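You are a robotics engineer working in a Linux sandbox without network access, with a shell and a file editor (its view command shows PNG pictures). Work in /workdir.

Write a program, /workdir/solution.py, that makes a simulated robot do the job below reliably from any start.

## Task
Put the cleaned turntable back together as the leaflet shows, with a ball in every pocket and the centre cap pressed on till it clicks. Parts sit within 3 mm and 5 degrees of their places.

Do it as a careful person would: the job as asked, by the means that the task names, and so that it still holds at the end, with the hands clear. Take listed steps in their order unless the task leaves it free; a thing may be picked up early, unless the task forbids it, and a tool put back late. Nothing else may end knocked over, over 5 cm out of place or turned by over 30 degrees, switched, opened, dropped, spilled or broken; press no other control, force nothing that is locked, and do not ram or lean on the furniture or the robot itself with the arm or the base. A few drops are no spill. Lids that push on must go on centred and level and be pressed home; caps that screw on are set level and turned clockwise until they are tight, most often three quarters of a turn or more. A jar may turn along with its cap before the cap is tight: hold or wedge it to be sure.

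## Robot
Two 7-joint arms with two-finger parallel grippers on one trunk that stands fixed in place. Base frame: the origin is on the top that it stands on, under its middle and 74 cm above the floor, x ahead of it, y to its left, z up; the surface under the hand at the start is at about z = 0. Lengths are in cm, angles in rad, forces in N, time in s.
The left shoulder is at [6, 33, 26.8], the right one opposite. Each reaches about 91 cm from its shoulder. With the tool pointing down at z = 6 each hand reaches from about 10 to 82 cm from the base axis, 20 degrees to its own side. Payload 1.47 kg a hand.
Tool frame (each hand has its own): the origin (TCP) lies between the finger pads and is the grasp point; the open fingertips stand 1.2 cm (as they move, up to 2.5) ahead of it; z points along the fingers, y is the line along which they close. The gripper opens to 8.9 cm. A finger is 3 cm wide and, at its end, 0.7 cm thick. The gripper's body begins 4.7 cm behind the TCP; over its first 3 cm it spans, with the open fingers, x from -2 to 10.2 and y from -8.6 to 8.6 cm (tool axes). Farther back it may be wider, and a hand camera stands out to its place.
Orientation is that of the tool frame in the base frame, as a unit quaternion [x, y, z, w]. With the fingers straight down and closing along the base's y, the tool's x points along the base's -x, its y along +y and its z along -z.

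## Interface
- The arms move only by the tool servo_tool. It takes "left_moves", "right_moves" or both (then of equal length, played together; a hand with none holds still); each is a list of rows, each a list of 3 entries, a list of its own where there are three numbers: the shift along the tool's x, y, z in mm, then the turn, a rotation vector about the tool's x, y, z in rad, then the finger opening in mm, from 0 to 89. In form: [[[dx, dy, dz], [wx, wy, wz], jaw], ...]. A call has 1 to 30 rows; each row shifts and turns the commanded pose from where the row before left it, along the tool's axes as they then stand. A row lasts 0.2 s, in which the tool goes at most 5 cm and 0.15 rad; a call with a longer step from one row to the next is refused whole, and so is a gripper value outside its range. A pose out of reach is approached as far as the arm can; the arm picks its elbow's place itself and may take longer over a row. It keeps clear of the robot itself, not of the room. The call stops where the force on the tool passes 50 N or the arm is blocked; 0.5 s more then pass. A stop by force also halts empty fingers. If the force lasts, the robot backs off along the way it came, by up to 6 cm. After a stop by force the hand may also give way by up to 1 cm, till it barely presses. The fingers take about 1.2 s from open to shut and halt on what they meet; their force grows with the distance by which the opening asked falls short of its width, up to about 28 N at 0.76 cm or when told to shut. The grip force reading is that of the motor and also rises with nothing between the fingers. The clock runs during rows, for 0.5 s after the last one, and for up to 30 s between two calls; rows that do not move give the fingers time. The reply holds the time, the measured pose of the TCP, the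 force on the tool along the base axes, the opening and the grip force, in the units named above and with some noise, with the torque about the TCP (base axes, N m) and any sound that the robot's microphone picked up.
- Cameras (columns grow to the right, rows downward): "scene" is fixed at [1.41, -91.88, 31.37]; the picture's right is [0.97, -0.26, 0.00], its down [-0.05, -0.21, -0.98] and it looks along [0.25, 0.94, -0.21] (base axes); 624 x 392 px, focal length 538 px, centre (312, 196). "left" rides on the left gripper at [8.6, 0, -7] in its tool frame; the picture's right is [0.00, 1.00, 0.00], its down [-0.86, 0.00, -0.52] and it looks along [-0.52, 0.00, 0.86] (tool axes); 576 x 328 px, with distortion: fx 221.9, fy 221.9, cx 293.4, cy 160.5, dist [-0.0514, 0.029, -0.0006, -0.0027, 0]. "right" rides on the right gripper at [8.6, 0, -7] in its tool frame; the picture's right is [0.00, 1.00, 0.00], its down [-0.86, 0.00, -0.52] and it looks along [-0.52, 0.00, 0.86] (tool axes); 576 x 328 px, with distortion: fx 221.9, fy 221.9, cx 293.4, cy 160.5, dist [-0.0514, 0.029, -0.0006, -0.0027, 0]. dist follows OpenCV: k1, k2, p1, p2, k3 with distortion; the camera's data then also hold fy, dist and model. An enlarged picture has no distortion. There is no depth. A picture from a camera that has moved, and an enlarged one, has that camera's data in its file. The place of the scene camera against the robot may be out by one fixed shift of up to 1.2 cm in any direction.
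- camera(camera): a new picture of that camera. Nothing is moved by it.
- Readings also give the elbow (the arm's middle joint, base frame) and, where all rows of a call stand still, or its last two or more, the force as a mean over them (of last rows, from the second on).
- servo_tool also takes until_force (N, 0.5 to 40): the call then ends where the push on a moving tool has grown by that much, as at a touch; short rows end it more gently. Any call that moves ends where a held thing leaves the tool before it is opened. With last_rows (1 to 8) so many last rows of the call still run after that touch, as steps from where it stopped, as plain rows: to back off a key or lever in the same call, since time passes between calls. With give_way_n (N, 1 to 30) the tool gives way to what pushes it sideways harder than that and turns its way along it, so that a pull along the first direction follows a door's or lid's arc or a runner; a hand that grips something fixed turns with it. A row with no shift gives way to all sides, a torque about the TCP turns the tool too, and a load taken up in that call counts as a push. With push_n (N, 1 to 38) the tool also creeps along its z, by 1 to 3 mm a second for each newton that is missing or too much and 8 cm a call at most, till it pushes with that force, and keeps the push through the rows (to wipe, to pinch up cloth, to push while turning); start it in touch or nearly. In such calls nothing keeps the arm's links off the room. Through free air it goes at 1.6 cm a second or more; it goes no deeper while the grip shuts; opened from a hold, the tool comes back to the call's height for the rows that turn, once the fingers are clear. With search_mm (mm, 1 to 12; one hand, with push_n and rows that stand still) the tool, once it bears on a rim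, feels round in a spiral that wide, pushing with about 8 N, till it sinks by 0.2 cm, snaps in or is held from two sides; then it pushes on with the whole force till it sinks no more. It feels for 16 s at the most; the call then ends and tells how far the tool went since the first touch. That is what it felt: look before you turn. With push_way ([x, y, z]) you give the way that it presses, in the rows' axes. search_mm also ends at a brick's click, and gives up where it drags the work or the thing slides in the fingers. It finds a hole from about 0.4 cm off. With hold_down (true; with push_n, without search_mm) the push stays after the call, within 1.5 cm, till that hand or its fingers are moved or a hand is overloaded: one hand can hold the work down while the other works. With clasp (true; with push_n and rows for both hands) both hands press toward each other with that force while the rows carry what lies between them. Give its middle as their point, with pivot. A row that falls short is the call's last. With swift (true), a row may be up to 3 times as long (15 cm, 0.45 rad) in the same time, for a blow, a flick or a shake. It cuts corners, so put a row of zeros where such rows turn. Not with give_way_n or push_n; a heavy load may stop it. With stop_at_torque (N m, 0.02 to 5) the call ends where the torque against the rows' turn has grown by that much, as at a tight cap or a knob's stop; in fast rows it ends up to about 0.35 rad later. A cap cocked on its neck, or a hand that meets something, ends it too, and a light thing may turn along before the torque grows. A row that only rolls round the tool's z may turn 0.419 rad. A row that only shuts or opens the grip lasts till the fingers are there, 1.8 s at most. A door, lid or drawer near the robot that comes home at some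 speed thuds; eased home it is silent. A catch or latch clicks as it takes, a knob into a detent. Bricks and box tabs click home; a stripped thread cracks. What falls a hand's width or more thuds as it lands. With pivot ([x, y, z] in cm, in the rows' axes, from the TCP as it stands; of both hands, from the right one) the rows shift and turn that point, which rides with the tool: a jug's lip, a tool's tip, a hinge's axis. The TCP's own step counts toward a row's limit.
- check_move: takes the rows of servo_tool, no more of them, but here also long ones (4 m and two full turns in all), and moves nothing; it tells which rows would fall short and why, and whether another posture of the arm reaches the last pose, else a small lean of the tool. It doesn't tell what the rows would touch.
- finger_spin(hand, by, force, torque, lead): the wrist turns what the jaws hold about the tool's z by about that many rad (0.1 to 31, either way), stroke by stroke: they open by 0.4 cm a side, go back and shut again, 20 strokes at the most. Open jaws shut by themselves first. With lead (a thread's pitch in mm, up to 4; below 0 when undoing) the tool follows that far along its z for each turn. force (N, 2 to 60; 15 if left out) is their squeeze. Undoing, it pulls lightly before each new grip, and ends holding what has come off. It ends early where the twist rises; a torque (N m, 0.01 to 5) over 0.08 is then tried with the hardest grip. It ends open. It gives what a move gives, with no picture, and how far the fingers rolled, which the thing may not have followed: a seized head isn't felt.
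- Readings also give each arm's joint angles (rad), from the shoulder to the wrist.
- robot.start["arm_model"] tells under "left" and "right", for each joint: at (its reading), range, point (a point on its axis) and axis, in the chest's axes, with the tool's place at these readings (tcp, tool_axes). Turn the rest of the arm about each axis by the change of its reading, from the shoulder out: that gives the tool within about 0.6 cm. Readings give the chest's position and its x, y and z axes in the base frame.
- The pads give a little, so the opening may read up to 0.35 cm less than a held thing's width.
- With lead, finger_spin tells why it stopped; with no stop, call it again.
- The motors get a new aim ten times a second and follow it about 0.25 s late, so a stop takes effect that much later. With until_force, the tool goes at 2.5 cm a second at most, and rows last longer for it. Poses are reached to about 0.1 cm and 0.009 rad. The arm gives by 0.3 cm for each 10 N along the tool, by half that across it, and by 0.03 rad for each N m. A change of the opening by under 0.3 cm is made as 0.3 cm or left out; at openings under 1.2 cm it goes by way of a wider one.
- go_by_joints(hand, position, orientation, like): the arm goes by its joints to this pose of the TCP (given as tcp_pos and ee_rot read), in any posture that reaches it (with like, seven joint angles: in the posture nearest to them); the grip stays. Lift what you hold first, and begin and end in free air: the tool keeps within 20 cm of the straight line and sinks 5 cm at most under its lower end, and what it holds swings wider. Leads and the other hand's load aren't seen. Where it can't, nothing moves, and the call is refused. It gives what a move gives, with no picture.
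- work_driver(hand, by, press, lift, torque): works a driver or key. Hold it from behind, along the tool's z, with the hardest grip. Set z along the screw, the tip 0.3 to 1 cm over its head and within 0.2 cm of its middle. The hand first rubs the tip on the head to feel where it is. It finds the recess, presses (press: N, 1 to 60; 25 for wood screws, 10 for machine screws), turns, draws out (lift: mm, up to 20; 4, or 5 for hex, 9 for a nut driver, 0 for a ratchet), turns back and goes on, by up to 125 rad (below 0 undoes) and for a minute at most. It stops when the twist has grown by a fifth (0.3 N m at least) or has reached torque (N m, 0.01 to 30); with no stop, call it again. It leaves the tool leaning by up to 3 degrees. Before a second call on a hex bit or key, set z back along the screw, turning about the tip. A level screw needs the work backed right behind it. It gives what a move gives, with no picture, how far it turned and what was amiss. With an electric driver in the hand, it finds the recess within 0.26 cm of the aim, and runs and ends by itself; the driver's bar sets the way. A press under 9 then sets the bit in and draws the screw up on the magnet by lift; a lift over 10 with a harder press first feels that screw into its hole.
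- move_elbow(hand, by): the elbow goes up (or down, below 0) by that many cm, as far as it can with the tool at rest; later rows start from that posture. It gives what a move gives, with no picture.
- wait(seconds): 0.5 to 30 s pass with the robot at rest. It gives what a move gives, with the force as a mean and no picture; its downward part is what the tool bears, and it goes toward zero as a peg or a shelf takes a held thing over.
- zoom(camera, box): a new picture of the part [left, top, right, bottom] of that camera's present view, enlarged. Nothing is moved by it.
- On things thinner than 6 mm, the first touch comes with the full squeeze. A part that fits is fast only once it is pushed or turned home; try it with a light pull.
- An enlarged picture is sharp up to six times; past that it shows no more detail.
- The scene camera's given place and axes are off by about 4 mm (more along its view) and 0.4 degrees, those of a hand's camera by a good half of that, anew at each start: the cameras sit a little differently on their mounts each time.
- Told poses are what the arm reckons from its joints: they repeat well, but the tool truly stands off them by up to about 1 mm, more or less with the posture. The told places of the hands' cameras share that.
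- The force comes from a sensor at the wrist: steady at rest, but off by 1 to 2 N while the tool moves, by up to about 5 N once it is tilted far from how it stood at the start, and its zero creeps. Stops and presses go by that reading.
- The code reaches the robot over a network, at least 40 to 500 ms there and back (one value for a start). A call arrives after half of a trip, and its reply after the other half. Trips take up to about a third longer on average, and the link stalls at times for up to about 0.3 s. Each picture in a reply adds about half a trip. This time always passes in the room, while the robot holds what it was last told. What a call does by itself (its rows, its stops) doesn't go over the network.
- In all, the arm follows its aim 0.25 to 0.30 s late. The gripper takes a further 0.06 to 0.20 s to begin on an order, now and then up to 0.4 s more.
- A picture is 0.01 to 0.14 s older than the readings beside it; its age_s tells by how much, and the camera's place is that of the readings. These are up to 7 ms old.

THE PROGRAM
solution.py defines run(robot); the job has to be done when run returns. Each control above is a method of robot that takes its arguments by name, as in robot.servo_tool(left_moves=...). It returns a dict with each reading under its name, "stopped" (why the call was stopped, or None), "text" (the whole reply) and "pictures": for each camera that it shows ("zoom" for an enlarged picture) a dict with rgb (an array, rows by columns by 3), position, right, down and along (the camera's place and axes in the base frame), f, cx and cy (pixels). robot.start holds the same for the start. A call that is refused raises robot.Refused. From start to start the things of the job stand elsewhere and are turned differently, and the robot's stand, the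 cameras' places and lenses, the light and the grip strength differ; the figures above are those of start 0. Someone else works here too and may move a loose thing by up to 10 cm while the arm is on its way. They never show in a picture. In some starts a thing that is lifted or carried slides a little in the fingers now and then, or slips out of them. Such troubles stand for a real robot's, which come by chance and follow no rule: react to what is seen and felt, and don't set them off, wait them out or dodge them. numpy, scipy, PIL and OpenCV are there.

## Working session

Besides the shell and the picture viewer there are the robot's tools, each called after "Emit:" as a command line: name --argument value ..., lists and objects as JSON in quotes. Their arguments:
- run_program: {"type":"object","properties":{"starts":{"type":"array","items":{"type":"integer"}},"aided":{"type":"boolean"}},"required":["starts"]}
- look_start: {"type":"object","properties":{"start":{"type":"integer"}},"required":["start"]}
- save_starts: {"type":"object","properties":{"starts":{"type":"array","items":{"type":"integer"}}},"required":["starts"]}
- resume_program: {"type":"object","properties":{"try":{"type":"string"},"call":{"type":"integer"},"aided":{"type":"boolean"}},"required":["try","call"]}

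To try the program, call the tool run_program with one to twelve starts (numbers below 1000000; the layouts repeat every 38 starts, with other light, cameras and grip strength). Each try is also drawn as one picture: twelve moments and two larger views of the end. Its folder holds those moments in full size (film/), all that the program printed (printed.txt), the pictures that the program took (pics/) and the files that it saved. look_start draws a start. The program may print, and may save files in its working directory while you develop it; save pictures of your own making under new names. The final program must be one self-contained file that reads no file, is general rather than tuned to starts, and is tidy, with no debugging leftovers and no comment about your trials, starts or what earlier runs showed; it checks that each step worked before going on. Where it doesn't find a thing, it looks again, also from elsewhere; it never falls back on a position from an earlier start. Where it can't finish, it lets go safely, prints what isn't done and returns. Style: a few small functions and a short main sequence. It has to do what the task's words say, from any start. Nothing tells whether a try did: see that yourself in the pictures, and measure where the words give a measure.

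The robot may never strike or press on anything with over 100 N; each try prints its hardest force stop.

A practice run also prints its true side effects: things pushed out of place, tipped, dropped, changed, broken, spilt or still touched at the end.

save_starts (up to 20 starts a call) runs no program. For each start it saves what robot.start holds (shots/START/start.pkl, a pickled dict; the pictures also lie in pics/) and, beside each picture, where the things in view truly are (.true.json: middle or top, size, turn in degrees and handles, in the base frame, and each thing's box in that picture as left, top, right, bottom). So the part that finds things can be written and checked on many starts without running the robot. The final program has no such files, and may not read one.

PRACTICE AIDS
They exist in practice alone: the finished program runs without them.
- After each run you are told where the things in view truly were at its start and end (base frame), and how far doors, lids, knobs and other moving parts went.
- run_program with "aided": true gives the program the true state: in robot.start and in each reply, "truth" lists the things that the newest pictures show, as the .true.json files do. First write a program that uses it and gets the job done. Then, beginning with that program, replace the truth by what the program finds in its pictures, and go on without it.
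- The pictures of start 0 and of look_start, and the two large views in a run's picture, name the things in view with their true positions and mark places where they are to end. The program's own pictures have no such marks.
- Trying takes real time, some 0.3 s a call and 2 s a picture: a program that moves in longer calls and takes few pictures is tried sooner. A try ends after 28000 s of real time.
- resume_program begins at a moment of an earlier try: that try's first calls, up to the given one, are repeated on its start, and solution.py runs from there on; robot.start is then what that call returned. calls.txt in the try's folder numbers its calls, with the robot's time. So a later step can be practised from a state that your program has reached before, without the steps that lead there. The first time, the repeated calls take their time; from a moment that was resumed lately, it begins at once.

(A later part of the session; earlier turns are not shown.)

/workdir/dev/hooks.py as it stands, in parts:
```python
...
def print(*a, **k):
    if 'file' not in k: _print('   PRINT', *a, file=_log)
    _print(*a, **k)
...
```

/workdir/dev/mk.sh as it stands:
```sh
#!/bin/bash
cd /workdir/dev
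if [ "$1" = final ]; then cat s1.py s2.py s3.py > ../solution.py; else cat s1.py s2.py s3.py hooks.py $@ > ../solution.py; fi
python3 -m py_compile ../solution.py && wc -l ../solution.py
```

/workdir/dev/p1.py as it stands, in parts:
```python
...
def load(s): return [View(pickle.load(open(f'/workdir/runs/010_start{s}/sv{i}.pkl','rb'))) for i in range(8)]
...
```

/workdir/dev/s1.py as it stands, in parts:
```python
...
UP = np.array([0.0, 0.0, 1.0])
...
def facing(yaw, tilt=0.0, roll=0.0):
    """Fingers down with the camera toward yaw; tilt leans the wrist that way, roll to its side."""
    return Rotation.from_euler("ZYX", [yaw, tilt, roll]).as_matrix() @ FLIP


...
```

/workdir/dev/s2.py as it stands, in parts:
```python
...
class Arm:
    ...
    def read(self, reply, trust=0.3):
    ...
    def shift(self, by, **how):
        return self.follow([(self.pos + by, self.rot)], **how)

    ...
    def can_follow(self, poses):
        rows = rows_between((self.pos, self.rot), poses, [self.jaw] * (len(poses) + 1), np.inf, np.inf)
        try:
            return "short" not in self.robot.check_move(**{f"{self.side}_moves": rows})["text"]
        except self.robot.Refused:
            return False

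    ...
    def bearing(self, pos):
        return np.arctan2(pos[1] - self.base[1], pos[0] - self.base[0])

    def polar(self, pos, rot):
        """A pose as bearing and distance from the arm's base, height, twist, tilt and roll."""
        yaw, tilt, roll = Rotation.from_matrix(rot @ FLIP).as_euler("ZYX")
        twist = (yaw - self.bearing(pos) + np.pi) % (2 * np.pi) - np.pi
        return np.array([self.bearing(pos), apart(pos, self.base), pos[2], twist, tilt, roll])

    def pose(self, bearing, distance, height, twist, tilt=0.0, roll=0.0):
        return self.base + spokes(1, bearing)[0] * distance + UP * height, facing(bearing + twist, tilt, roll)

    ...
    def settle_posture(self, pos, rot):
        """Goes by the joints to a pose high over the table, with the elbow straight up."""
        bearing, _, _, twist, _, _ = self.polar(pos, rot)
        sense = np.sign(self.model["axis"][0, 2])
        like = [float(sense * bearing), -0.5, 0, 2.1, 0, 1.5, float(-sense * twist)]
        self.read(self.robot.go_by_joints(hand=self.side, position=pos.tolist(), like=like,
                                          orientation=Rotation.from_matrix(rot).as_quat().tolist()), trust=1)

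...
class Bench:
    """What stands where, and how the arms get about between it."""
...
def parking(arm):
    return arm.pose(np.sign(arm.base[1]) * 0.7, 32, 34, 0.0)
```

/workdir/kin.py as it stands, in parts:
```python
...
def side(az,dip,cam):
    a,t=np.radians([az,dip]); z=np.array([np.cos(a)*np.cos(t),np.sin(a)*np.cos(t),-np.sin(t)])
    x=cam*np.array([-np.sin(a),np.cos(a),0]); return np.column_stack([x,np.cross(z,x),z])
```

```bash
cd /workdir; python3 - <<'E'
import re,itertools
L=open('runs/026_start28/log.txt').read().split('\n')
def key(l):
    if ' check ' in l:
        m=re.search(r'check (\w+) hand.*?: (?:the arm would meet )?([a-z\' ]+);',l.split('row',2)[0]+l[l.index('(row'):]) 
        r=re.search(r'\(row \d+: ([^;]+)',l)
        return ('chk',l.split()[2],r[1] if r else '')
    return l
n=0
for k,g in itertools.groupby(enumerate(L[200:946],201),key=lambda x:key(x[1])):
    g=list(g)
    if isinstance(k,tuple): print(g[0][0],k,len(g))
    elif any(w in k for w in ('PRINT','SURVEY','hover','pick','press_home','inspect')) and 'zoom' not in k: print(g[0][0],re.sub(r' F \[.*?\]','',k)[:150])
E
```

```text
204 190 t=447.9 l [22.76, 13.12, 17.97] w 7.0 g 0.0 go<approach<inspect<count_balls<check_seat<mount  
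209 193 t=453.9 l [30.55, 53.68, 33.98] w 7.0 g 0.1 travel<park<make_way<approach<hover_over<pick<put_ball<mount  
210 194 t=455.9 l [30.51, 53.58, 33.96] w 7.0 g 0.0 settle_posture<park<make_way<approach<hover_over<pick<put_ba  
211 ('chk', 'right', 'the arm would meet the other arm') 18
229 214 t=472.8 l [11.17, 15.01, 13.02] w 3.12 g 0.0 go<approach<hover_over<pick<put_ball<mount  
230 215 t=474.4 l [11.17, 15.04, 8.83] w 3.12 g 0.1 go<approach<hover_over<pick<put_ball<mount  
233 217 t=476.3 l [11.14, 14.88, 8.73] w 3.12 g 0.0 pick<put_ball<mount  
234 218 t=477.5 l [11.14, 14.88, 8.73] w 3.12 g 0.0 feel<pick<put_ball<mount  
235    PRINT Once more, as the fingers do not get down round the ball.
256    SURVEY [23.5  17.25  0.  ] [('platter', (23.5, 57.5)), ('race', (27.25, 33.5)), ('cap', (3.0, 12.25)), ('ball', (18.75, -23.5)), ('ball', (11.0, 15
258 240 t=550.2 r [26.07, 14.29, 18.15] w 6.96 g 0.0 go<approach<inspect<count_balls<mount  
263 243 t=558.7 r [30.39, -53.58, 34.06] w 6.96 g 0.0 travel<park<make_way<approach<hover_over<pick<put_ball<mount  
264 244 t=560.4 r [30.46, -53.66, 34.03] w 6.96 g 0.0 settle_posture<park<make_way<approach<hover_over<pick<put_ba  
265 ('chk', 'left', 'the arm would meet the other arm') 50
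315 296 t=591.4 r [18.95, -23.41, 9.05] w 2.88 g 0.0 go<approach<hover_over<pick<put_ball<mount  
318 298 t=593.3 r [18.93, -23.91, 8.04] w 2.88 g 0.0 pick<put_ball<mount  
319 299 t=596.9 r [18.97, -23.87, 3.1] w 2.88 g 0.0 feel<pick<put_ball<mount  
320 300 t=598.7 r [18.96, -23.88, 3.1] w 1.6 g 27.3 set_jaw<pick<put_ball<mount  
321 301 t=600.1 r [18.94, -23.9, 4.62] w 1.6 g 27.6 go<pick<put_ball<mount  
322 ('chk', 'right', 'the arm would meet the other arm') 2
328 310 t=618.0 r [24.46, 13.28, 18.05] w 7.0 g 0.1 go<approach<inspect<count_balls<check_seat<mount  
333 ('chk', 'right', 'the arm would meet the other arm') 15
348 329 t=632.8 r [10.95, 14.93, 9.02] w 2.92 g 0.1 go<approach<hover_over<pick<put_ball<mount  
351 331 t=635.1 r [10.77, 14.64, 8.03] w 2.92 g 0.0 pick<put_ball<mount  
352 332 t=638.7 r [10.71, 14.65, 3.15] w 2.92 g 0.1 feel<pick<put_ball<mount  
353 333 t=640.5 r [10.7, 14.65, 3.16] w 1.6 g 28.6 set_jaw<pick<put_ball<mount  
354 334 t=641.9 r [10.66, 14.6, 4.6] w 1.6 g 28.0 go<pick<put_ball<mount  
355 ('chk', 'right', 'the arm would meet the other arm') 6
361    PRINT Once more, as there is no way for a hand to get where it is needed.
385    SURVEY [23.5  17.25  0.  ] [('platter', (23.5, 57.5)), ('race', (27.25, 33.75)), ('cap', (3.0, 12.25)), ('ball', (18.0, -4.5))]
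387 366 t=726.2 r [26.05, 14.18, 18.09] w 6.88 g 0.0 go<approach<inspect<count_balls<mount  
392 370 t=732.8 r [17.97, -4.52, 8.79] w 3.04 g 0.0 go<approach<hover_over<pick<put_ball<mount  
395 372 t=734.7 r [17.98, -4.79, 7.82] w 3.04 g 0.0 pick<put_ball<mount  
396 373 t=738.3 r [18.01, -4.78, 2.73] w 3.04 g 0.1 feel<pick<put_ball<mount  
397 374 t=740.2 r [18.02, -4.78, 2.74] w 1.6 g 28.0 set_jaw<pick<put_ball<mount  
398 375 t=741.5 r [18.01, -4.79, 4.23] w 1.6 g 28.1 go<pick<put_ball<mount  
399 ('chk', 'right', 'the arm would meet the other arm') 1
404 383 t=756.9 r [19.68, 17.44, 17.92] w 7.0 g 0.0 go<approach<inspect<count_balls<check_seat<mount  
409 386 t=764.9 r [30.39, -53.6, 33.93] w 7.0 g 0.1 travel<park<make_way<approach<hover_over<pick<put_on<mount  
410 388 t=769.2 l [26.86, 33.7, 9.25] w 4.28 g 0.0 go<approach<hover_over<pick<put_on<mount  
413 390 t=771.2 l [26.81, 33.58, 8.2] w 4.28 g 0.1 pick<put_on<mount  
414 391 t=774.8 l [26.87, 33.6, 3.17] w 4.28 g 0.1 feel<pick<put_on<mount  
415 392 t=776.5 l [26.86, 33.6, 3.17] w 2.76 g 28.3 set_jaw<pick<put_on<mount  
416 393 t=778.0 l [26.83, 33.59, 4.62] w 2.76 g 27.9 go<pick<put_on<mount  
426 403 t=815.7 l [23.54, 17.52, 15.14] w 3.89 g 0.0 go<approach<press_home<check_seat<mount  
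427 404 t=816.9 l [23.55, 17.52, 15.15] w 3.89 g 0.1 set_jaw<press_home<check_seat<mount  
428 405 t=821.3 l [23.47, 17.54, 10.35] w 3.89 g 0.6 feel<press_home<check_seat<mount  
429 406 t=826.9 l [23.55, 17.5, 10.33] w 3.89 g 0.3 push<press_home<check_seat<mount  
430 407 t=828.5 l [23.41, 17.62, 11.97] w 3.89 g 0.1 shift<press_home<check_seat<mount  
435 413 t=844.3 l [24.68, 59.09, 21.94] w 8.88 g 0.0 go<approach<pick_platter<put_platter<mount M [0.11, -0.06, 0.02] q [-0.527, -0.55, -0.374, 2.538, -0.
438 416 t=858.7 l [13.22, 60.49, 10.6] w 8.88 g 0.1 go<approach<pick_platter<put_platter<mount M [0.06, -0.13, 0.24] q [-0.195, -0.834, -1.841, 2.557, 0.1
439 417 t=862.3 l [13.28, 60.49, 5.73] w 8.88 g 0.1 feel<pick_platter<put_platter<mount M [0.05, -0.1, 0.19] q [-0.058, -0.906, -2.025, 2.529, 0.112, 0.99
440 418 t=865.0 l [16.11, 59.74, 5.72] w 8.88 g 0.0 feel<pick_platter<put_platter<mount M [0.04, -0.1, 0.2] q [-0.037, -0.916, -2.002, 2.595, 0.134, 0.909
441 419 t=868.5 l [15.79, 59.8, 5.83] w 1.63 g 0.3 pick_platter<put_platter<mount M [0.03, -0.08, 0.24] q [-0.014, -1.0, -2.077, 2.529, 0.138, 0.998, -0.7
442 420 t=870.2 l [15.8, 59.79, 5.82] w 1.0 g 28.0 set_jaw<pick_platter<put_platter<mount M [0.0, -0.13, 0.22] q [-0.014, -1.002, -2.079, 2.527, 0.138, 1.
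443 421 t=872.5 l [14.68, 60.15, 8.83] w 1.0 g 28.4 go<pick_platter<put_platter<mount M [0.09, 0.31, 0.28] q [-0.031, -1.141, -2.135, 2.41, 0.19, 1.218, -
452 428 t=897.4 l [30.52, 53.67, 34.03] w 3.0 g 0.0 travel<park<make_way<approach<press_home<check_seat<mount  
453 429 t=899.5 l [30.46, 53.65, 34.01] w 3.0 g 0.0 settle_posture<park<make_way<approach<press_home<check_seat<  
454 431 t=903.7 r [23.46, 17.19, 15.55] w 4.04 g 0.1 go<approach<press_home<check_seat<mount  
455 432 t=904.9 r [23.47, 17.2, 15.59] w 4.04 g 0.1 set_jaw<press_home<check_seat<mount  
456 433 t=908.4 r [23.54, 17.25, 13.34] w 3.92 g 0.1 feel<press_home<check_seat<mount stopped in row 9 (right hand): TOUCH 
457 434 t=914.0 r [23.57, 17.37, 13.3] w 3.96 g 0.3 push<press_home<check_seat<mount  
458 435 t=915.7 r [23.53, 17.15, 14.79] w 3.92 g 0.1 shift<press_home<check_seat<mount  
459 ('chk', 'right', 'the arm would meet the other arm') 26
485 462 t=935.5 r [30.59, -53.59, 33.94] w 3.92 g 0.1 travel<park<make_way<approach<hover_over<pick<put_on<mount  
486 ('chk', 'left', "the arm would meet the robot's body") 3
489 ('chk', 'right', 'the arm would meet the other arm') 2
491 469 t=945.7 l [3.32, 12.65, 13.19] w 4.2 g 0.0 go<approach<hover_over<pick<put_on<mount  
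492 470 t=946.9 l [3.31, 12.58, 9.15] w 4.2 g 0.0 go<approach<hover_over<pick<put_on<mount  
495 472 t=948.8 l [2.99, 12.43, 8.07] w 4.2 g 0.1 pick<put_on<mount  
496 473 t=952.9 l [2.93, 12.33, 3.18] w 4.2 g 0.1 feel<pick<put_on<mount  
497 474 t=954.7 l [2.94, 12.35, 3.18] w 2.76 g 28.6 set_jaw<pick<put_on<mount  
498 475 t=956.1 l [2.98, 12.41, 4.65] w 2.76 g 27.8 go<pick<put_on<mount  
499 ('chk', 'left', "the arm would meet the robot's body") 21
520    PRINT Once more, as there is no way for a hand to get where it is needed.
521 ('chk', 'left', "the arm would meet the robot's body") 90
635    SURVEY [23.65 17.15  0.  ] [('cap', (2.75, 12.25))]
637 611 t=1059.4 l [3.06, 12.38, 15.24] w 8.88 g 0.1 travel<park<make_way<approach<hover_over<pick<put_on<mount  
638 ('chk', 'right', 'the arm would meet the other arm') 1
639 613 t=1061.2 l [3.06, 12.38, 15.24] w 8.88 g 0.0 travel<park<make_way<approach<hover_over<pick<put_on<mount  
640 ('chk', 'right', 'the arm would meet the other arm') 1
641 615 t=1063.0 l [3.06, 12.38, 15.24] w 8.88 g 0.0 travel<park<make_way<approach<hover_over<pick<put_on<mount  
642 ('chk', 'right', 'the arm would meet the other arm') 1
643 617 t=1064.7 l [3.06, 12.38, 15.24] w 8.88 g 0.0 travel<park<make_way<approach<hover_over<pick<put_on<mount  
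644 ('chk', 'right', 'the arm would meet the other arm') 1
645 619 t=1066.4 l [3.06, 12.38, 15.24] w 8.88 g 0.1 travel<park<make_way<approach<hover_over<pick<put_on<mount  
646 ('chk', 'right', 'the arm would meet the other arm') 1
647 621 t=1068.1 l [3.06, 12.38, 15.24] w 8.88 g 0.0 travel<park<make_way<approach<hover_over<pick<put_on<mount  
648 ('chk', 'right', 'the arm would meet the other arm') 1
649 623 t=1069.8 l [3.06, 12.38, 15.24] w 8.88 g 0.0 travel<park<make_way<approach<hover_over<pick<put_on<mount  
650 ('chk', 'right', 'the arm would meet the other arm') 1
651 625 t=1071.6 l [3.06, 12.38, 15.24] w 8.88 g 0.0 travel<park<make_way<approach<hover_over<pick<put_on<mount  
652 ('chk', 'right', 'the arm would meet the other arm') 1
653 627 t=1073.3 l [3.06, 12.38, 15.24] w 8.88 g 0.0 travel<park<make_way<approach<hover_over<pick<put_on<mount  
654 ('chk', 'right', 'the arm would meet the other arm') 1
655 629 t=1075.1 l [3.06, 12.38, 15.24] w 8.88 g 0.0 travel<park<make_way<approach<hover_over<pick<put_on<mount  
656 ('chk', 'right', 'the arm would meet the other arm') 1
657 631 t=1076.8 l [3.06, 12.38, 15.24] w 8.88 g 0.1 travel<park<make_way<approach<hover_over<pick<put_on<mount  
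658 ('chk', 'right', 'the arm would meet the other arm') 1
659 633 t=1078.6 l [3.06, 12.38, 15.24] w 8.88 g 0.2 travel<park<make_way<approach<hover_over<pick<put_on<mount  
660 ('chk', 'right', 'the arm would meet the other arm') 1
661 635 t=1080.3 l [3.06, 12.38, 15.24] w 8.88 g 0.1 travel<park<make_way<approach<hover_over<pick<put_on<mount  
662 ('chk', 'right', 'the arm would meet the other arm') 1
663 637 t=1082.0 l [3.06, 12.38, 15.24] w 8.88 g 0.1 travel<park<make_way<approach<hover_over<pick<put_on<mount  
664 ('chk', 'right', 'the arm would meet the other arm') 1
665 639 t=1083.7 l [3.06, 12.38, 15.24] w 8.88 g 0.1 travel<park<make_way<approach<hover_over<pick<put_on<mount  
666 ('chk', 'right', 'the arm would meet the other arm') 1
667 641 t=1085.4 l [3.06, 12.38, 15.24] w 8.88 g 0.1 travel<park<make_way<approach<hover_over<pick<put_on<mount  
668 ('chk', 'right', 'the arm would meet the other arm') 1
669 643 t=1087.2 l [3.06, 12.38, 15.24] w 8.88 g 0.1 travel<park<make_way<approach<hover_over<pick<put_on<mount  
670 ('chk', 'right', 'the arm would meet the other arm') 1
671 645 t=1089.0 l [3.06, 12.38, 15.24] w 8.88 g 0.1 travel<park<make_way<approach<hover_over<pick<put_on<mount  
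672 ('chk', 'right', 'the arm would meet the other arm') 1
673 647 t=1090.7 l [3.06, 12.38, 15.24] w 8.88 g 0.0 travel<park<make_way<approach<hover_over<pick<put_on<mount  
674 ('chk', 'right', 'the arm would meet the other arm') 1
675 649 t=1096.2 r [30.53, -53.58, 34.0] w 8.83 g 0.0 travel<park<make_way<approach<hover_over<pick<put_on<mount  
676 ('chk', 'left', "the arm would meet the robot's body") 1
677 651 t=1097.9 l [3.06, 12.38, 15.24] w 8.88 g 0.1 travel<park<make_way<approach<hover_over<pick<put_on<mount  
678 ('chk', 'right', 'the arm would meet the other arm') 1
679 653 t=1099.7 l [3.06, 12.38, 15.24] w 8.88 g 0.1 travel<park<make_way<approach<hover_over<pick<put_on<mount  
680 ('chk', 'right', 'the arm would meet the other arm') 1
681 ('chk', 'left', "the arm would meet the robot's body") 2
683 657 t=1102.4 l [3.06, 12.38, 15.24] w 8.88 g 0.1 travel<park<make_way<approach<hover_over<pick<put_on<mount  
684 ('chk', 'right', 'the arm would meet the other arm') 1
685 660 t=1106.3 l [2.96, 12.6, 9.23] w 4.2 g 0.0 go<approach<hover_over<pick<put_on<mount  
688 662 t=1108.2 l [3.0, 12.4, 8.26] w 4.2 g 0.0 pick<put_on<mount  
689 663 t=1111.8 l [2.98, 12.38, 3.16] w 4.2 g 0.0 feel<pick<put_on<mount  
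690 664 t=1113.7 l [2.99, 12.38, 3.17] w 2.71 g 27.9 set_jaw<pick<put_on<mount  
691 665 t=1115.1 l [3.02, 12.41, 4.64] w 2.71 g 27.6 go<pick<put_on<mount  
692 ('chk', 'left', "the arm would meet the robot's body") 21
713    PRINT Once more, as there is no way for a hand to get where it is needed.
714 ('chk', 'left', "the arm would meet the robot's body") 90
827    SURVEY [23.65 17.15  0.  ] [('cap', (3.0, 12.25))]
829 ('chk', 'right', 'the arm would meet the other arm') 5
834 806 t=1245.7 r [2.95, 12.28, 9.02] w 4.15 g 0.0 go<approach<hover_over<pick<put_on<mount  
837 808 t=1247.6 r [2.74, 12.35, 8.02] w 4.15 g 0.1 pick<put_on<mount  
838 809 t=1251.3 r [2.8, 12.4, 2.97] w 4.15 g 0.0 feel<pick<put_on<mount  
839 810 t=1252.8 r [2.77, 12.36, 2.94] w 2.76 g 28.0 set_jaw<pick<put_on<mount  
840 811 t=1254.2 r [2.79, 12.29, 4.45] w 2.76 g 28.0 go<pick<put_on<mount  
850 ('chk', 'right', 'the arm would meet the other arm') 21
871 841 t=1296.7 r [23.56, 17.23, 14.61] w 3.64 g 0.1 travel<park<make_way<approach<inspect<check_seat<mount  
872 ('chk', 'left', 'the arm would meet the other arm') 1
873 843 t=1298.5 r [23.56, 17.23, 14.61] w 3.64 g 0.1 travel<park<make_way<approach<inspect<check_seat<mount  
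874 ('chk', 'left', 'the arm would meet the other arm') 1
875 845 t=1300.2 r [23.56, 17.23, 14.61] w 3.64 g 0.0 travel<park<make_way<approach<inspect<check_seat<mount  
876 ('chk', 'left', 'the arm would meet the other arm') 1
877 847 t=1301.9 r [23.56, 17.23, 14.61] w 3.64 g 0.1 travel<park<make_way<approach<inspect<check_seat<mount  
878 ('chk', 'left', 'the arm would meet the other arm') 1
879 849 t=1303.6 r [23.56, 17.23, 14.61] w 3.64 g 0.1 travel<park<make_way<approach<inspect<check_seat<mount  
880 ('chk', 'left', 'the arm would meet the other arm') 1
881 851 t=1305.4 r [23.56, 17.23, 14.61] w 3.64 g 0.1 travel<park<make_way<approach<inspect<check_seat<mount  
882 ('chk', 'left', 'the arm would meet the other arm') 1
883 853 t=1307.2 r [23.56, 17.23, 14.61] w 3.64 g 0.0 travel<park<make_way<approach<inspect<check_seat<mount  
884 ('chk', 'left', 'the arm would meet the other arm') 1
885 855 t=1308.9 r [23.56, 17.23, 14.61] w 3.64 g 0.1 travel<park<make_way<approach<inspect<check_seat<mount  
886 ('chk', 'left', 'the arm would meet the other arm') 1
887 857 t=1310.8 r [23.56, 17.23, 14.61] w 3.64 g 0.1 travel<park<make_way<approach<inspect<check_seat<mount  
888 ('chk', 'left', 'the arm would meet the other arm') 1
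889 859 t=1312.5 r [23.56, 17.23, 14.61] w 3.64 g 0.1 travel<park<make_way<approach<inspect<check_seat<mount  
890 ('chk', 'left', 'the arm would meet the other arm') 1
891 861 t=1314.2 r [23.56, 17.23, 14.61] w 3.64 g 0.0 travel<park<make_way<approach<inspect<check_seat<mount  
892 ('chk', 'left', 'the arm would meet the other arm') 1
893 863 t=1316.0 r [23.56, 17.23, 14.61] w 3.64 g 0.0 travel<park<make_way<approach<inspect<check_seat<mount  
894 ('chk', 'left', 'the arm would meet the other arm') 1
895 865 t=1317.7 r [23.56, 17.23, 14.61] w 3.64 g 0.2 travel<park<make_way<approach<inspect<check_seat<mount  
896 ('chk', 'left', 'the arm would meet the other arm') 1
897 867 t=1319.4 r [23.56, 17.23, 14.61] w 3.64 g 0.0 travel<park<make_way<approach<inspect<check_seat<mount  
898 ('chk', 'left', 'the arm would meet the other arm') 1
899 869 t=1321.1 r [23.56, 17.23, 14.61] w 3.64 g 0.1 travel<park<make_way<approach<inspect<check_seat<mount  
900 ('chk', 'left', 'the arm would meet the other arm') 1
901 871 t=1322.9 r [23.56, 17.23, 14.61] w 3.64 g 0.1 travel<park<make_way<approach<inspect<check_seat<mount  
902 ('chk', 'left', 'the arm would meet the other arm') 1
903 873 t=1324.6 r [23.56, 17.23, 14.61] w 3.64 g 0.2 travel<park<make_way<approach<inspect<check_seat<mount  
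904 ('chk', 'left', 'the arm would meet the other arm') 1
905 875 t=1326.3 r [23.56, 17.23, 14.61] w 3.64 g 0.0 travel<park<make_way<approach<inspect<check_seat<mount  
906 ('chk', 'left', 'the arm would meet the other arm') 1
907 877 t=1328.1 r [23.56, 17.23, 14.61] w 3.64 g 0.1 travel<park<make_way<approach<inspect<check_seat<mount  
908 ('chk', 'left', 'the arm would meet the other arm') 1
909 879 t=1329.8 r [23.56, 17.23, 14.61] w 3.64 g 0.1 travel<park<make_way<approach<inspect<check_seat<mount  
910 ('chk', 'left', 'the arm would meet the other arm') 1
911 881 t=1331.5 r [23.56, 17.23, 14.61] w 3.64 g 0.1 travel<park<make_way<approach<inspect<check_seat<mount  
912 ('chk', 'left', 'the arm would meet the other arm') 1
913    PRINT Once more, as there is no way for a hand to get where it is needed.
933    SURVEY [23.7 17.1  0. ] []
935 903 t=1392.9 r [26.29, 14.02, 18.07] w 6.96 g 0.0 go<approach<inspect<check_seat<mount  
938 906 t=1397.2 r [23.69, 17.1, 15.44] w 0.0 g 22.7 go<approach<press_home<check_seat<mount  
939 907 t=1398.3 r [23.72, 17.07, 15.44] w 0.0 g 22.5 set_jaw<press_home<check_seat<mount  
940 908 t=1401.1 r [23.72, 17.15, 13.51] w 0.0 g 22.3 feel<press_home<check_seat<mount stopped in row 8 (right hand): TOUCH 
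941 909 t=1406.8 r [23.72, 17.16, 13.49] w 0.0 g 22.2 push<press_home<check_seat<mount  
942 910 t=1412.4 r [23.72, 17.14, 13.46] w 0.0 g 22.7 push<press_home<check_seat<mount  
943 911 t=1417.9 r [23.7, 17.11, 13.35] w 0.0 g 21.9 push<press_home<check_seat<mount  {'heard': 'snap'}
944 912 t=1419.5 r [23.58, 16.63, 13.99] w 0.0 g 22.9 shift<press_home<check_seat<mount  
945    PRINT The turntable is together, and its cap has clicked.
```

```bash
cd /workdir; for n in 211 333 355 356 360 361 362 363 364 459 484 486 499 500 510 521 611 612 613 614 615 616 636 637 638 828 829 841 842 843 844 845 846 847 848 849 850 871 872 914 915 916; do sed -n ${n}p runs/026_start28/log.txt | sed 's/hand would fall short//; s/ F \[[^]]*\]//' | cut -c1-190; done; ls runs/026_start28 runs/026_start28/film | head -30 | tr '\n' ' '
```

```text
195 check right : row 7, 8, 9 (row 7: the arm would meet the other arm; short by 0.4 cm and 0.017 rad; another posture of the arm reaches t
313 check right : row 3, 4, 5, 6, 7, 8, 9 (row 3: the arm would meet the other arm; short by 1.6 cm and 0.14 rad; another posture of the ar
335 check right : row 4, 5, 6, 7, 8, 9, 10, 11, 12, 13 (row 4: the arm would meet the other arm; short by 0.5 cm and 0.017 rad; another pos
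336 check right : row 7, 8, 9, 10, 11, 12, 13, 14, 15 (row 7: the arm would meet the other arm; short by 1.3 cm and 0.14 rad; another postu
340 check right : row 6, 7, 8, 9, 10, 11, 12, 13, 14, 15 (row 6: the arm would meet the other arm; short by 0.7 cm and 0.07 rad; another po
   PRINT Once more, as there is no way for a hand to get where it is needed.
342 t=649.5 r [17.94, -4.96, 5.2] w 1.6 g 27.9 go<approach<set_down<let_go  
343 t=651.8 r [17.91, -4.91, 3.17] w 1.6 g 28.2 feel<set_down<let_go  
344 t=653.6 r [17.92, -4.94, 3.15] w 2.44 g 0.0 set_jaw<release<set_down<let_go  
436 check right : row 4, 5, 6, 7, 8, 9 (row 4: the arm would meet the other arm; short by 3.5 cm and 0.07 rad; another posture of the arm r
461 check right : row 3, 4, 5, 6, 7, 8, 9 (row 3: the arm would meet the other arm; short by 0.8 cm and 0.07 rad; another posture of the ar
463 check left : row 8, 9 (row 8: the arm would meet the robot's body; short by 1.3 cm and 0.0 rad; no clear posture reaches the last pose 
476 check left : row 2, 3, 4, 5, 6, 7, 8, 9, 10, 11, 12, 13, 14, 15 (row 2: the arm would meet the robot's body; short by 1.1 cm and 0.052 
477 check left : row 2, 3, 4, 5, 6, 7, 8, 9, 10, 11, 12, 13, 14, 15 (row 2: the arm would meet the robot's body; short by 1.1 cm and 0.07 r
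487 check left : row 2, 3, 4, 5, 6, 7, 8, 9, 10, 11, 12 (row 2: the arm would meet the robot's body; short by 0.9 cm and 0.0 rad; another p
497 check left : row 2, 3, 4, 5, 6, 7, 8, 9, 10, 11, 12, 13, 15 (row 2: the arm would meet the robot's body; short by 1.2 cm and 0.052 rad;
587 t=1014.0 l [2.94, 12.39, 3.22] w 2.76 g 28.2 feel<let_go  
588 t=1015.7 l [2.94, 12.37, 3.18] w 3.64 g 0.1 set_jaw<release<let_go  
589 t=1017.1 l [2.97, 12.36, 4.69] w 3.64 g 0.1 shift<release<let_go  
590 t=1018.8 l [3.06, 12.37, 15.16] w 3.64 g 0.0 travel<park<let_go  
591 t=1020.0 l [3.06, 12.38, 15.14] w 3.64 g 0.1 travel<park<let_go  
592 t=1021.2 l [3.07, 12.38, 15.26] w 3.64 g 0.0 travel<survey  
   TRUTH [('ball(19.7, 15.8, 6.8)', 24), ('ball(19.8, 19.1, 6.8)', 7), ('ball(21.7, 13.5, 6.8)', 16), ('ball(22.3, 21.1, 6.8)', 32), ('ball(24.8, 13.2, 6.8)', 22), ('ball(25.6, 20.8, 6.8)', 
611 t=1059.4 l [3.06, 12.38, 15.24] w 8.88 g 0.1 travel<park<make_way<approach<hover_over<pick<put_on<mount  
612 check right : row 6, 7, 8, 9 (row 6: the arm would meet the other arm; short by 2.2 cm and 0.0 rad; no clear posture reaches the last p
   TRUTH [('ball(19.7, 15.8, 6.8)', 24), ('ball(19.8, 19.1, 6.8)', 7), ('ball(21.7, 13.5, 6.8)', 16), ('ball(22.3, 21.1, 6.8)', 32), ('ball(24.8, 13.2, 6.8)', 22), ('ball(25.6, 20.8, 6.8)', 
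800 check right : row 7, 8, 9 (row 7: the arm would meet the other arm; short by 1.2 cm and 0.0 rad; another posture of the arm reaches the
813 t=1259.3 r [26.98, 14.84, 15.69] w 2.76 g 27.9 go<approach<put_on<mount  
814 zoom right pic 96 find_axis<put_on<mount
   HELD centre cap true-est in tool axes [ 0.05 -0.07  0.  ] tilt 0 lean -0.0
   SEE platter [23.7 17.1  7.9] off [ 0.05 -0.05] dr=-0.070 q=0.76 s=0.47 TRUE d=[-0.1 -0.1] z=7.9 tilt=0 z0 7.9
815 t=1261.8 r [24.1, 16.84, 15.65] w 2.76 g 28.4 slide_on<put_on<mount  
816 t=1266.2 r [24.15, 16.87, 13.84] w 2.76 g 27.9 feel<slide_on<put_on<mount stopped in row 16 (right hand): TOUCH 
817 t=1282.1 r [23.53, 17.2, 13.43] w 2.76 g 28.1 push<slide_on<put_on<mount stopped in row 23 (right hand): it sank and bears again, or is held from two sides {'the right tool went since th
818 t=1283.7 r [23.53, 17.2, 13.43] w 3.64 g 0.0 set_jaw<release<put_on<mount  
819 t=1285.1 r [23.56, 17.24, 14.64] w 3.64 g 0.1 shift<release<put_on<mount  
820 check right : row 1 (row 1: the arm would meet the other arm; short by 3.2 cm and 0.0 rad; another posture of the arm reaches the last 
841 t=1296.7 r [23.56, 17.23, 14.61] w 3.64 g 0.1 travel<park<make_way<approach<inspect<check_seat<mount  
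842 check left : row 6, 7, 8 (row 6: the arm would meet the other arm; short by 2.9 cm and 0.279 rad; no clear posture reaches the last pos
883 t=1333.3 r [23.56, 17.23, 14.61] w 3.64 g 0.1 travel<park<let_go  
884 t=1334.5 r [23.56, 17.23, 14.61] w 3.64 g 0.1 travel<park<make_way<survey  
885 t=1339.6 l [28.98, 52.04, 35.01] w 8.88 g 0.1 travel<survey  
runs/026_start28: calls.txt film film.png log.txt map1.jpg map2.jpg map3.jpg map4.jpg map5.jpg map6.jpg pics printed.txt solution.py survey1.pkl survey2.pkl survey3.pkl survey4.pkl survey5.pkl survey6.pkl v009_foot.jpg v009_foot.pkl v010_foot.jpg v010_foot.pkl v011_foot.jpg v011_foot.pkl v012_foot.jpg v012_foot.pkl v013_foot.jpg v013_foot.pkl 
```

```bash
cd /workdir; ls runs/026_start28/film | tr '\n' ' '; python3 - <<'E'
import pickle,numpy as np
np.set_printoptions(precision=2,suppress=True,linewidth=200)
for n in (96,):
    import glob
    f=glob.glob(f'/workdir/runs/026_start28/v{n:03d}*.pkl')[0]
    s=pickle.load(open(f,'rb'))['state']
    print({k:v for k,v in s.items() if 'elbow' in k or 'angles' in k or 'tcp' in k})
s=pickle.load(open('/workdir/shots/28/start.pkl','rb'))
m=s['arm_model']['left']
print(s['chest position']); 
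for k in m: print(k,np.array(m[k]))
E
```

```text
00_0s.png 01_45s.png 02_111s.png 03_165s.png 04_231s.png 05_325s.png 06_510s.png 07_705s.png 08_873s.png 09_1019s.png 10_1254s.png 11_1427s.png {'left_tcp_pos': [30.45, 53.59, 33.95], 'left_joint angles': [-0.691, -0.543, -0.005, 2.222, -0.005, 1.457, 0.0], 'left_elbow': [-2.21, 26.3, 54.59], 'right_tcp_pos': [26.98, 14.84, 15.69], 'right_joint angles': [0.812, 0.264, 0.374, 1.941, -0.115, 0.958, -1.293], 'right_elbow': [13.12, -22.69, 53.8]}
[-0.0, 0.01, 26.79]
at [ 0.66 -0.33 -0.27  2.26 -0.09  1.21 -2.7 ]
range [[-3.05  3.05]
 [-2.02  2.06]
 [-3.05  3.05]
 [-0.05  3.16]
 [-3.05  3.05]
 [-1.66  3.11]
 [-3.05  3.05]]
point [[ 6.   33.    0.  ]
 [ 6.   33.    0.  ]
 [-1.53 38.87 27.7 ]
 [ 3.11 37.06 29.35]
 [34.92 23.05 24.32]
 [34.92 23.05 24.32]
 [41.81 19.84 14.63]]
axis [[ 0.    0.   -1.  ]
 [ 0.62  0.79  0.  ]
 [ 0.26 -0.2  -0.95]
 [ 0.39  0.92 -0.09]
 [-0.85  0.39  0.36]
 [ 0.42  0.91 -0.  ]
 [-0.    0.    1.  ]]
slides [False False False False False False False]
tcp [41.82 19.83 -0.35]
tool_axes [[-1. -0. -0.]
 [-0.  1. -0.]
 [ 0. -0. -1.]]
```

View /workdir/runs/026_start28/film.png

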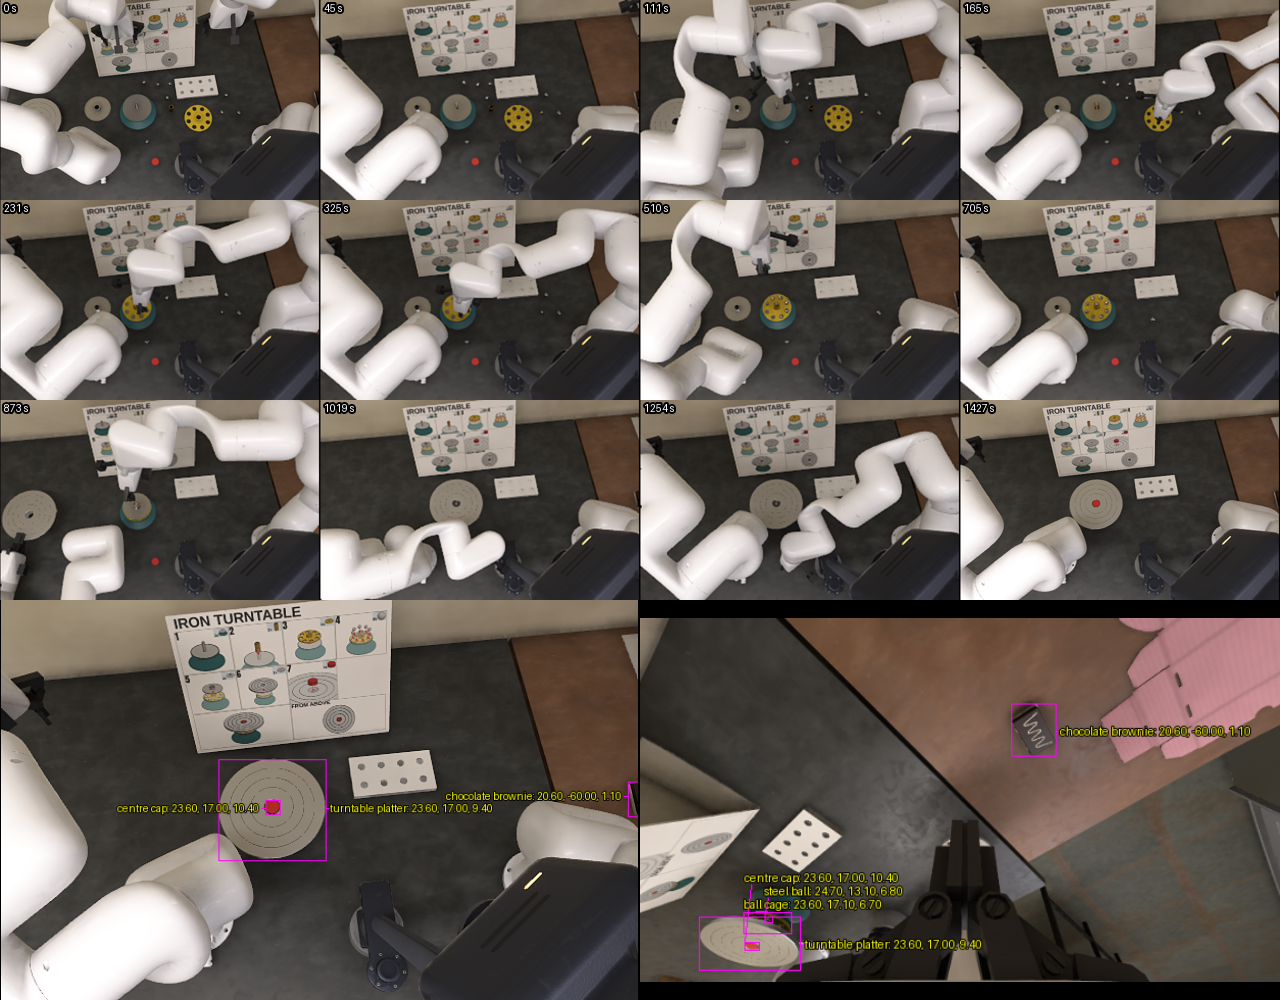

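```bash
cd /workdir/dev; cat > x.py <<'E'

def _run(robot):
    raw = robot._r
    bench = Bench(raw)
    for arm in bench.arms: arm.shift(UP * (36 - arm.pos[2]))
    for arm in sorted(bench.arms, key=lambda arm: -arm.pos[1] * np.sign(arm.base[1])):
        arm.settle_posture(*parking(arm))
    for parker, arm in (bench.arms, bench.arms[::-1]):
        s = np.sign(parker.base[1])
        arm.settle_posture(*arm.pose(s * 0.5, 38, 30, 0.0))
        for b, d, h in ((0.7,32,34),(0.7,45,34),(1.1,32,34),(1.1,45,34),(1.57,36,34),(1.57,46,34),(0.3,45,34),(1.1,45,20)):
            try: parker.settle_posture(*parker.pose(s * b, d, h, 0.0))
            except raw.Refused as e: print('ref', e); continue
            out = []
            for x, y, zs in ((23.6,17,(18,9)),(23.6,17,(29,29)),(20,20,(18,9)),(10.8,14.5,(18,3)),(18.9,22.2,(18,3)),(2.8,12.1,(18,3)),(26,26,(18,3))):
                t = ''
                for tw in np.linspace(-2.4, 2.4, 7):
                    p = np.array([x, s * y, zs[0]]); rot = facing(arm.bearing(p) + tw)
                    way = np.linspace(arm.polar(arm.pos, arm.rot), arm.polar(p, rot), 6)[1:]
                    t += 'o' if arm.can_follow([arm.pose(*w) for w in way] + [(p + UP * (zs[1] - zs[0]), rot)]) else '.'
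                out.append(t)
            print(parker.side[0], b, d, h, *out)
        parker.settle_posture(*parking(parker)); arm.settle_posture(*parking(arm))
E
./mk.sh x.py
```

```text
1165 ../solution.py
```

Emit:
run_program --starts '[28]'

```text
start 28: the program ran to its end; ended at 421 s after 810 calls; force stops 0; side effects: none; picture: runs/027_start28/film.png
truly, at the start (base frame, cm): brass bush middle [23.3, 3.4, 1.9], turned -41.0 degrees; ball cage middle [18.5, -7.3, 0.7], turned -77.0 degrees; steel ball middle [10.8, 14.5, 0.8], turned 60.0 degrees; steel ball middle [36.6, 13.4, 0.8], turned -83.0 degrees; steel ball middle [18.6, -24.1, 0.8], turned -39.0 degrees; steel ball middle [34.9, 7.5, 0.8], turned 137.0 degrees; steel ball middle [19.6, -17.2, 0.8], turned 148.0 degrees; steel ball middle [28.4, 4.4, 0.8], turned 149.0 degrees; steel ball middle [34.7, 2.3, 0.8], turned 119.0 degrees; steel ball middle [26.9, -20.6, 0.8], turned -106.0 degrees; top race middle [27.2, 33.5, 0.9], turned -98.0 degrees; turntable platter middle [23.4, 57.5, 1.5], turned -84.0 degrees; centre cap middle [2.8, 12.1, 0.6], turned -33.0 degrees; leaflet middle [51.6, 11.7, 13.3], turned -89.0 degrees; turntable foot middle [23.6, 17.0, 5.3], turned -90.0 degrees; ball holder middle [32.1, -8.5, 0.7], turned -90.0 degrees
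truly, at the end (base frame, cm): brass bush middle [23.3, 3.4, 1.9], turned -41.0 degrees; ball cage middle [18.5, -7.3, 0.7], turned -77.0 degrees; steel ball middle [10.8, 14.5, 0.8], turned 60.0 degrees; steel ball middle [36.6, 13.4, 0.8], turned -83.0 degrees; steel ball middle [18.6, -24.1, 0.8], turned -39.0 degrees; steel ball middle [34.9, 7.5, 0.8], turned 137.0 degrees; steel ball middle [19.6, -17.2, 0.8], turned 148.0 degrees; steel ball middle [28.4, 4.4, 0.8], turned 149.0 degrees; steel ball middle [34.7, 2.3, 0.8], turned 119.0 degrees; steel ball middle [26.9, -20.6, 0.8], turned -106.0 degrees; top race middle [27.2, 33.5, 0.9], turned -98.0 degrees; turntable platter middle [23.4, 57.5, 1.5], turned -84.0 degrees; centre cap middle [2.8, 12.1, 0.6], turned -33.0 degrees; chocolate brownie middle [20.6, -60.0, 1.1], turned -96.0 degrees
l 0.7 32 34 ooooooo ooooooo ....... ....... ....... oo...oo ooooo.o
l 0.7 45 34 ooooooo ooooooo .o.o... ooo.ooo ....... ooooooo ooo.o.o
l 1.1 32 34 ooooooo ooooooo ....... o.....o ....... ooooooo ooo.o.o
l 1.1 45 34 ooooooo ooooooo ....... o.o...o ....... ooo.ooo ooooo.o
l 1.57 36 34 ooooooo ooooooo oo.o.oo ooooooo ....... ooooooo ooo.o.o
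l 1.57 46 34 ooooooo ooooooo oo.o.o. ooooooo .o.o.o. ooooooo ooo.o.o
l 0.3 45 34 ooooooo ooooooo o...... o.o...o ....... ooo.ooo ooooo.o
l 1.1 45 20 ooooooo ooooooo oo.o.o. ooo.ooo ....... ooooooo ooo.o.o
r 0.7 32 34 ooooooo ooooooo ....... o...... ....... oo..ooo o.ooooo
r 0.7 45 34 oo.oooo ooooooo ...o.o. ooo.ooo ....... ooooooo o.o.ooo
r 1.1 32 34 oo.oooo ooooooo ....... ooo...o ....... ooooooo o.o.ooo
r 1.1 45 34 ooooooo ooooooo ....... o...o.o ....... ooo.ooo o.ooooo
r 1.57 36 34 ooooooo oo.oooo oo.o.oo ooooooo ....... ooooooo o.o.ooo
r 1.57 46 34 ooooooo ooooooo .o.o.oo ooooooo .o.o.o. ooooooo o.o.ooo
r 0.3 45 34 ooooooo ooooooo ....... o...o.o ....... ooo.ooo o.ooooo
r 1.1 45 20 oo.oooo ooooooo .o.o.oo ooo.ooo ....... ooooooo o.o.ooo
```

```bash
cd /workdir; python3 - <<'E'
import pickle,json,glob,numpy as np,cv2
np.set_printoptions(precision=0,suppress=True,linewidth=200)
P=[];ims=[]
for n in range(38):
    s=pickle.load(open(f'shots/{n}/start.pkl','rb')); p=s['pictures']['scene']; P.append(p['position'])
    ims.append(cv2.resize(p['rgb'][...,::-1],(208,131),interpolation=cv2.INTER_AREA))
P=np.array(P); print(P.min(0),P.max(0)); print(P[:,1].round())
ims+= [0*ims[0]]*(42-38)
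cv2.imwrite('a.png',np.vstack([np.hstack(ims[i:i+6]) for i in range(0,42,6)]))
E
```

```text
[ -28. -112.   31.] [ 13. 101. 119.]
[ -92.  -89.  -31.  -71.  101.  -42. -112.    3.  -24.  -11.  -91.    9.  -20.   30.  -92.   -9.    0.  -63.  -33.   29. -105.  -12.  -93.    8.  -38.  -35.  -24.  -17.   14.   36.   -5.  -69.   -7.
  -23.  -65.  -83.    1.  -94.]
```

View /workdir/a.png

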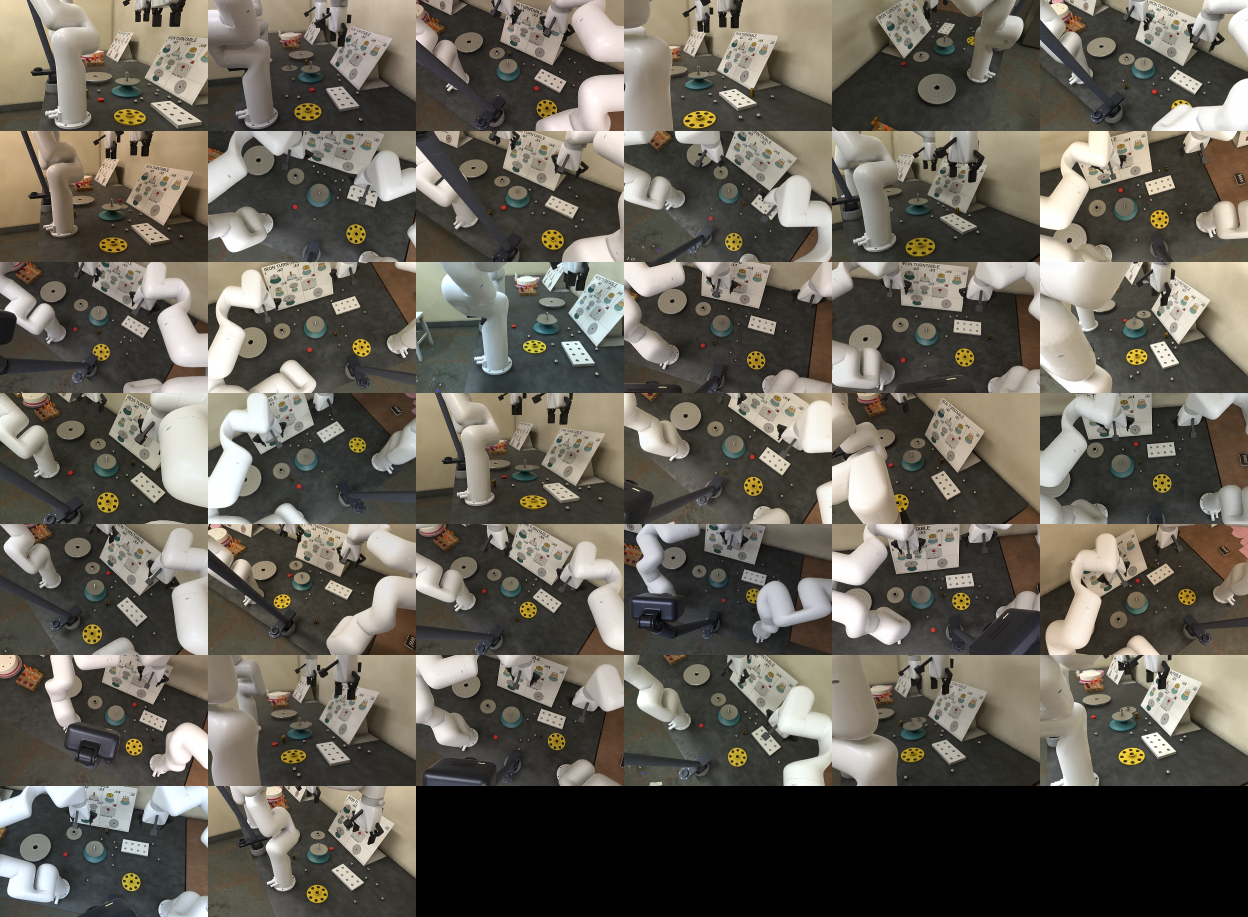

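```bash
cd /workdir; python3 - <<'E'
import glob,re,numpy as np,collections
D=collections.defaultdict(list)
for f in glob.glob('runs/02[2-6]*/log.txt'):
    for l in open(f):
        m=re.match(r'\s+(SEE|MISS) (.*?) \[.*dr=(\S+) q=(\S+) s=(\S+)(?: TRUE d=\[(.*?)\])?',l)
        if m:
            d=np.linalg.norm(np.array(m[6].split(),float)) if m[6] else -1
            D[m[2]].append((m[1]=='SEE',float(m[3]),float(m[4]),float(m[5]),d))
for k,v in D.items():
    v=np.array(v); ok=v[v[:,0]>0]
    print(k,len(ok),'dr',np.percentile(ok[:,1],[0,100]).round(2),'q',np.sort(ok[:,2])[:4],'s',np.sort(ok[:,3])[:4],'err',np.sort(ok[:,4])[-3:].round(2),'| MISS',v[v[:,0]==0][:,1:].round(2).tolist())
E
```

```text
foot 181 dr [-0.13  0.24] q [0.61 0.62 0.66 0.69] s [0.34 0.34 0.35 0.37] err [0.51 0.51 0.54] | MISS []
bush 21 dr [-0.01  0.1 ] q [0.76 0.76 0.76 0.77] s [0.57 0.57 0.6  0.6 ] err [0.16 0.18 0.25] | MISS []
spindle 28 dr [-0.01  0.1 ] q [0.49 0.49 0.52 0.59] s [0.58 0.59 0.6  0.63] err [0.19 0.29 0.32] | MISS []
cage 212 dr [-0.07  0.12] q [0.42 0.43 0.86 0.96] s [0.38 0.38 0.44 0.47] err [0.43 0.44 0.5 ] | MISS [[0.02, 0.4, 0.36, 0.35]]
ball 119 dr [-0.05  0.06] q [0.43 0.5  0.52 0.53] s [0.4  0.4  0.41 0.45] err [0.21 0.22 0.22] | MISS [[0.04, 0.37, 0.61, 0.16]]
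top race 19 dr [-0.05  0.04] q [0.92 0.99 1.   1.  ] s [0.38 0.45 0.48 0.51] err [0.17 0.22 0.26] | MISS []
centre cap 27 dr [-0.08  0.06] q [0.45 0.54 0.55 0.57] s [0.33 0.48 0.52 0.57] err [0.29 0.29 0.54] | MISS [[0.25, 0.45, 0.28, 0.32], [-0.02, 0.34, 0.33, 0.07]]
platter 38 dr [-0.48  0.01] q [0.44 0.5  0.61 0.62] s [0.29 0.33 0.35 0.35] err [0.53 0.71 0.71] | MISS [[-0.47, 0.38, 0.35, 0.69]]
```

```bash
cd /workdir; python3 - <<'E'
import glob,re,numpy as np,collections
for f in sorted(glob.glob('runs/02[2-6]*/log.txt')):
    L=open(f).read().split('\n')
    for i,l in enumerate(L):
        m=re.match(r'\s+(SEE|MISS) (.*?) \[.*dr=(\S+) q=(\S+) s=(\S+)(?: TRUE d=\[(.*?)\])?',l)
        if m and m[2] in('platter','cage','centre cap'):
            d=np.linalg.norm(np.array(m[6].split(),float)) if m[6] else -1
            if m[1]=='MISS' or float(m[4])<0.62 or (d>0.4):
                c=next(x for x in L[i::-1] if ' zoom ' in x)
                print(f.split('/')[1],m[1],m[2],m[3],m[4],m[5],round(d,2),c.split('zoom')[1][:50])
E
```

```text
022_start0 SEE centre cap -0.082 0.45 0.33 0.54  right pic 74 measure_load<put_on<mount
022_start0 MISS centre cap -0.020 0.34 0.33 0.07  right pic 85 measure_load<put_on<mount
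022_start14 MISS cage 0.024 0.40 0.36 0.35  left pic 25 measure_load<put_on<mount
022_start17 SEE platter -0.375 0.61 0.35 0.48  left pic 89 look_closely<pick_platter<put_platter
022_start17 SEE platter -0.467 0.44 0.35 0.71  left pic 98 look_closely<pick_platter<put_platter
022_start17 MISS platter -0.473 0.38 0.35 0.69  left pic 107 look_closely<pick_platter<put_platte
022_start17 SEE platter -0.485 0.50 0.33 0.71  left pic 116 look_closely<pick_platter<put_platte
022_start17 SEE platter -0.327 0.62 0.35 0.53  left pic 125 look_closely<pick_platter<put_platte
022_start2 SEE cage -0.070 1.00 0.48 0.5  left pic 25 measure_load<put_on<mount
022_start5 SEE cage 0.061 0.43 0.38 0.32  left pic 25 measure_load<put_on<mount
022_start5 SEE cage -0.001 0.42 0.38 0.3  left pic 36 measure_load<put_on<mount
022_start9 MISS centre cap 0.247 0.45 0.28 0.32  left pic 74 measure_load<put_on<mount
025_start2 SEE cage -0.053 1.00 0.71 0.43  right pic 11 find_axis<count_balls<mount
025_start2 SEE cage -0.042 1.00 0.71 0.42  right pic 41 find_axis<count_balls<mount
025_start2 SEE cage -0.048 1.00 0.70 0.44  right pic 51 find_axis<count_balls<mount
025_start2 SEE cage -0.047 1.00 0.68 0.4  right pic 61 find_axis<count_balls<mount
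026_start14 SEE centre cap 0.045 0.54 0.76 0.08  right pic 57 check_seat<mount
026_start17 SEE centre cap -0.044 0.59 0.73 0.2  left pic 69 check_seat<mount
026_start19 SEE centre cap 0.021 0.55 0.75 0.14  right pic 57 check_seat<mount
026_start28 SEE centre cap 0.032 0.59 0.76 0.12  right pic 105 check_seat<mount
026_start33 SEE centre cap 0.004 0.57 0.72 0.12  left pic 57 check_seat<mount
```

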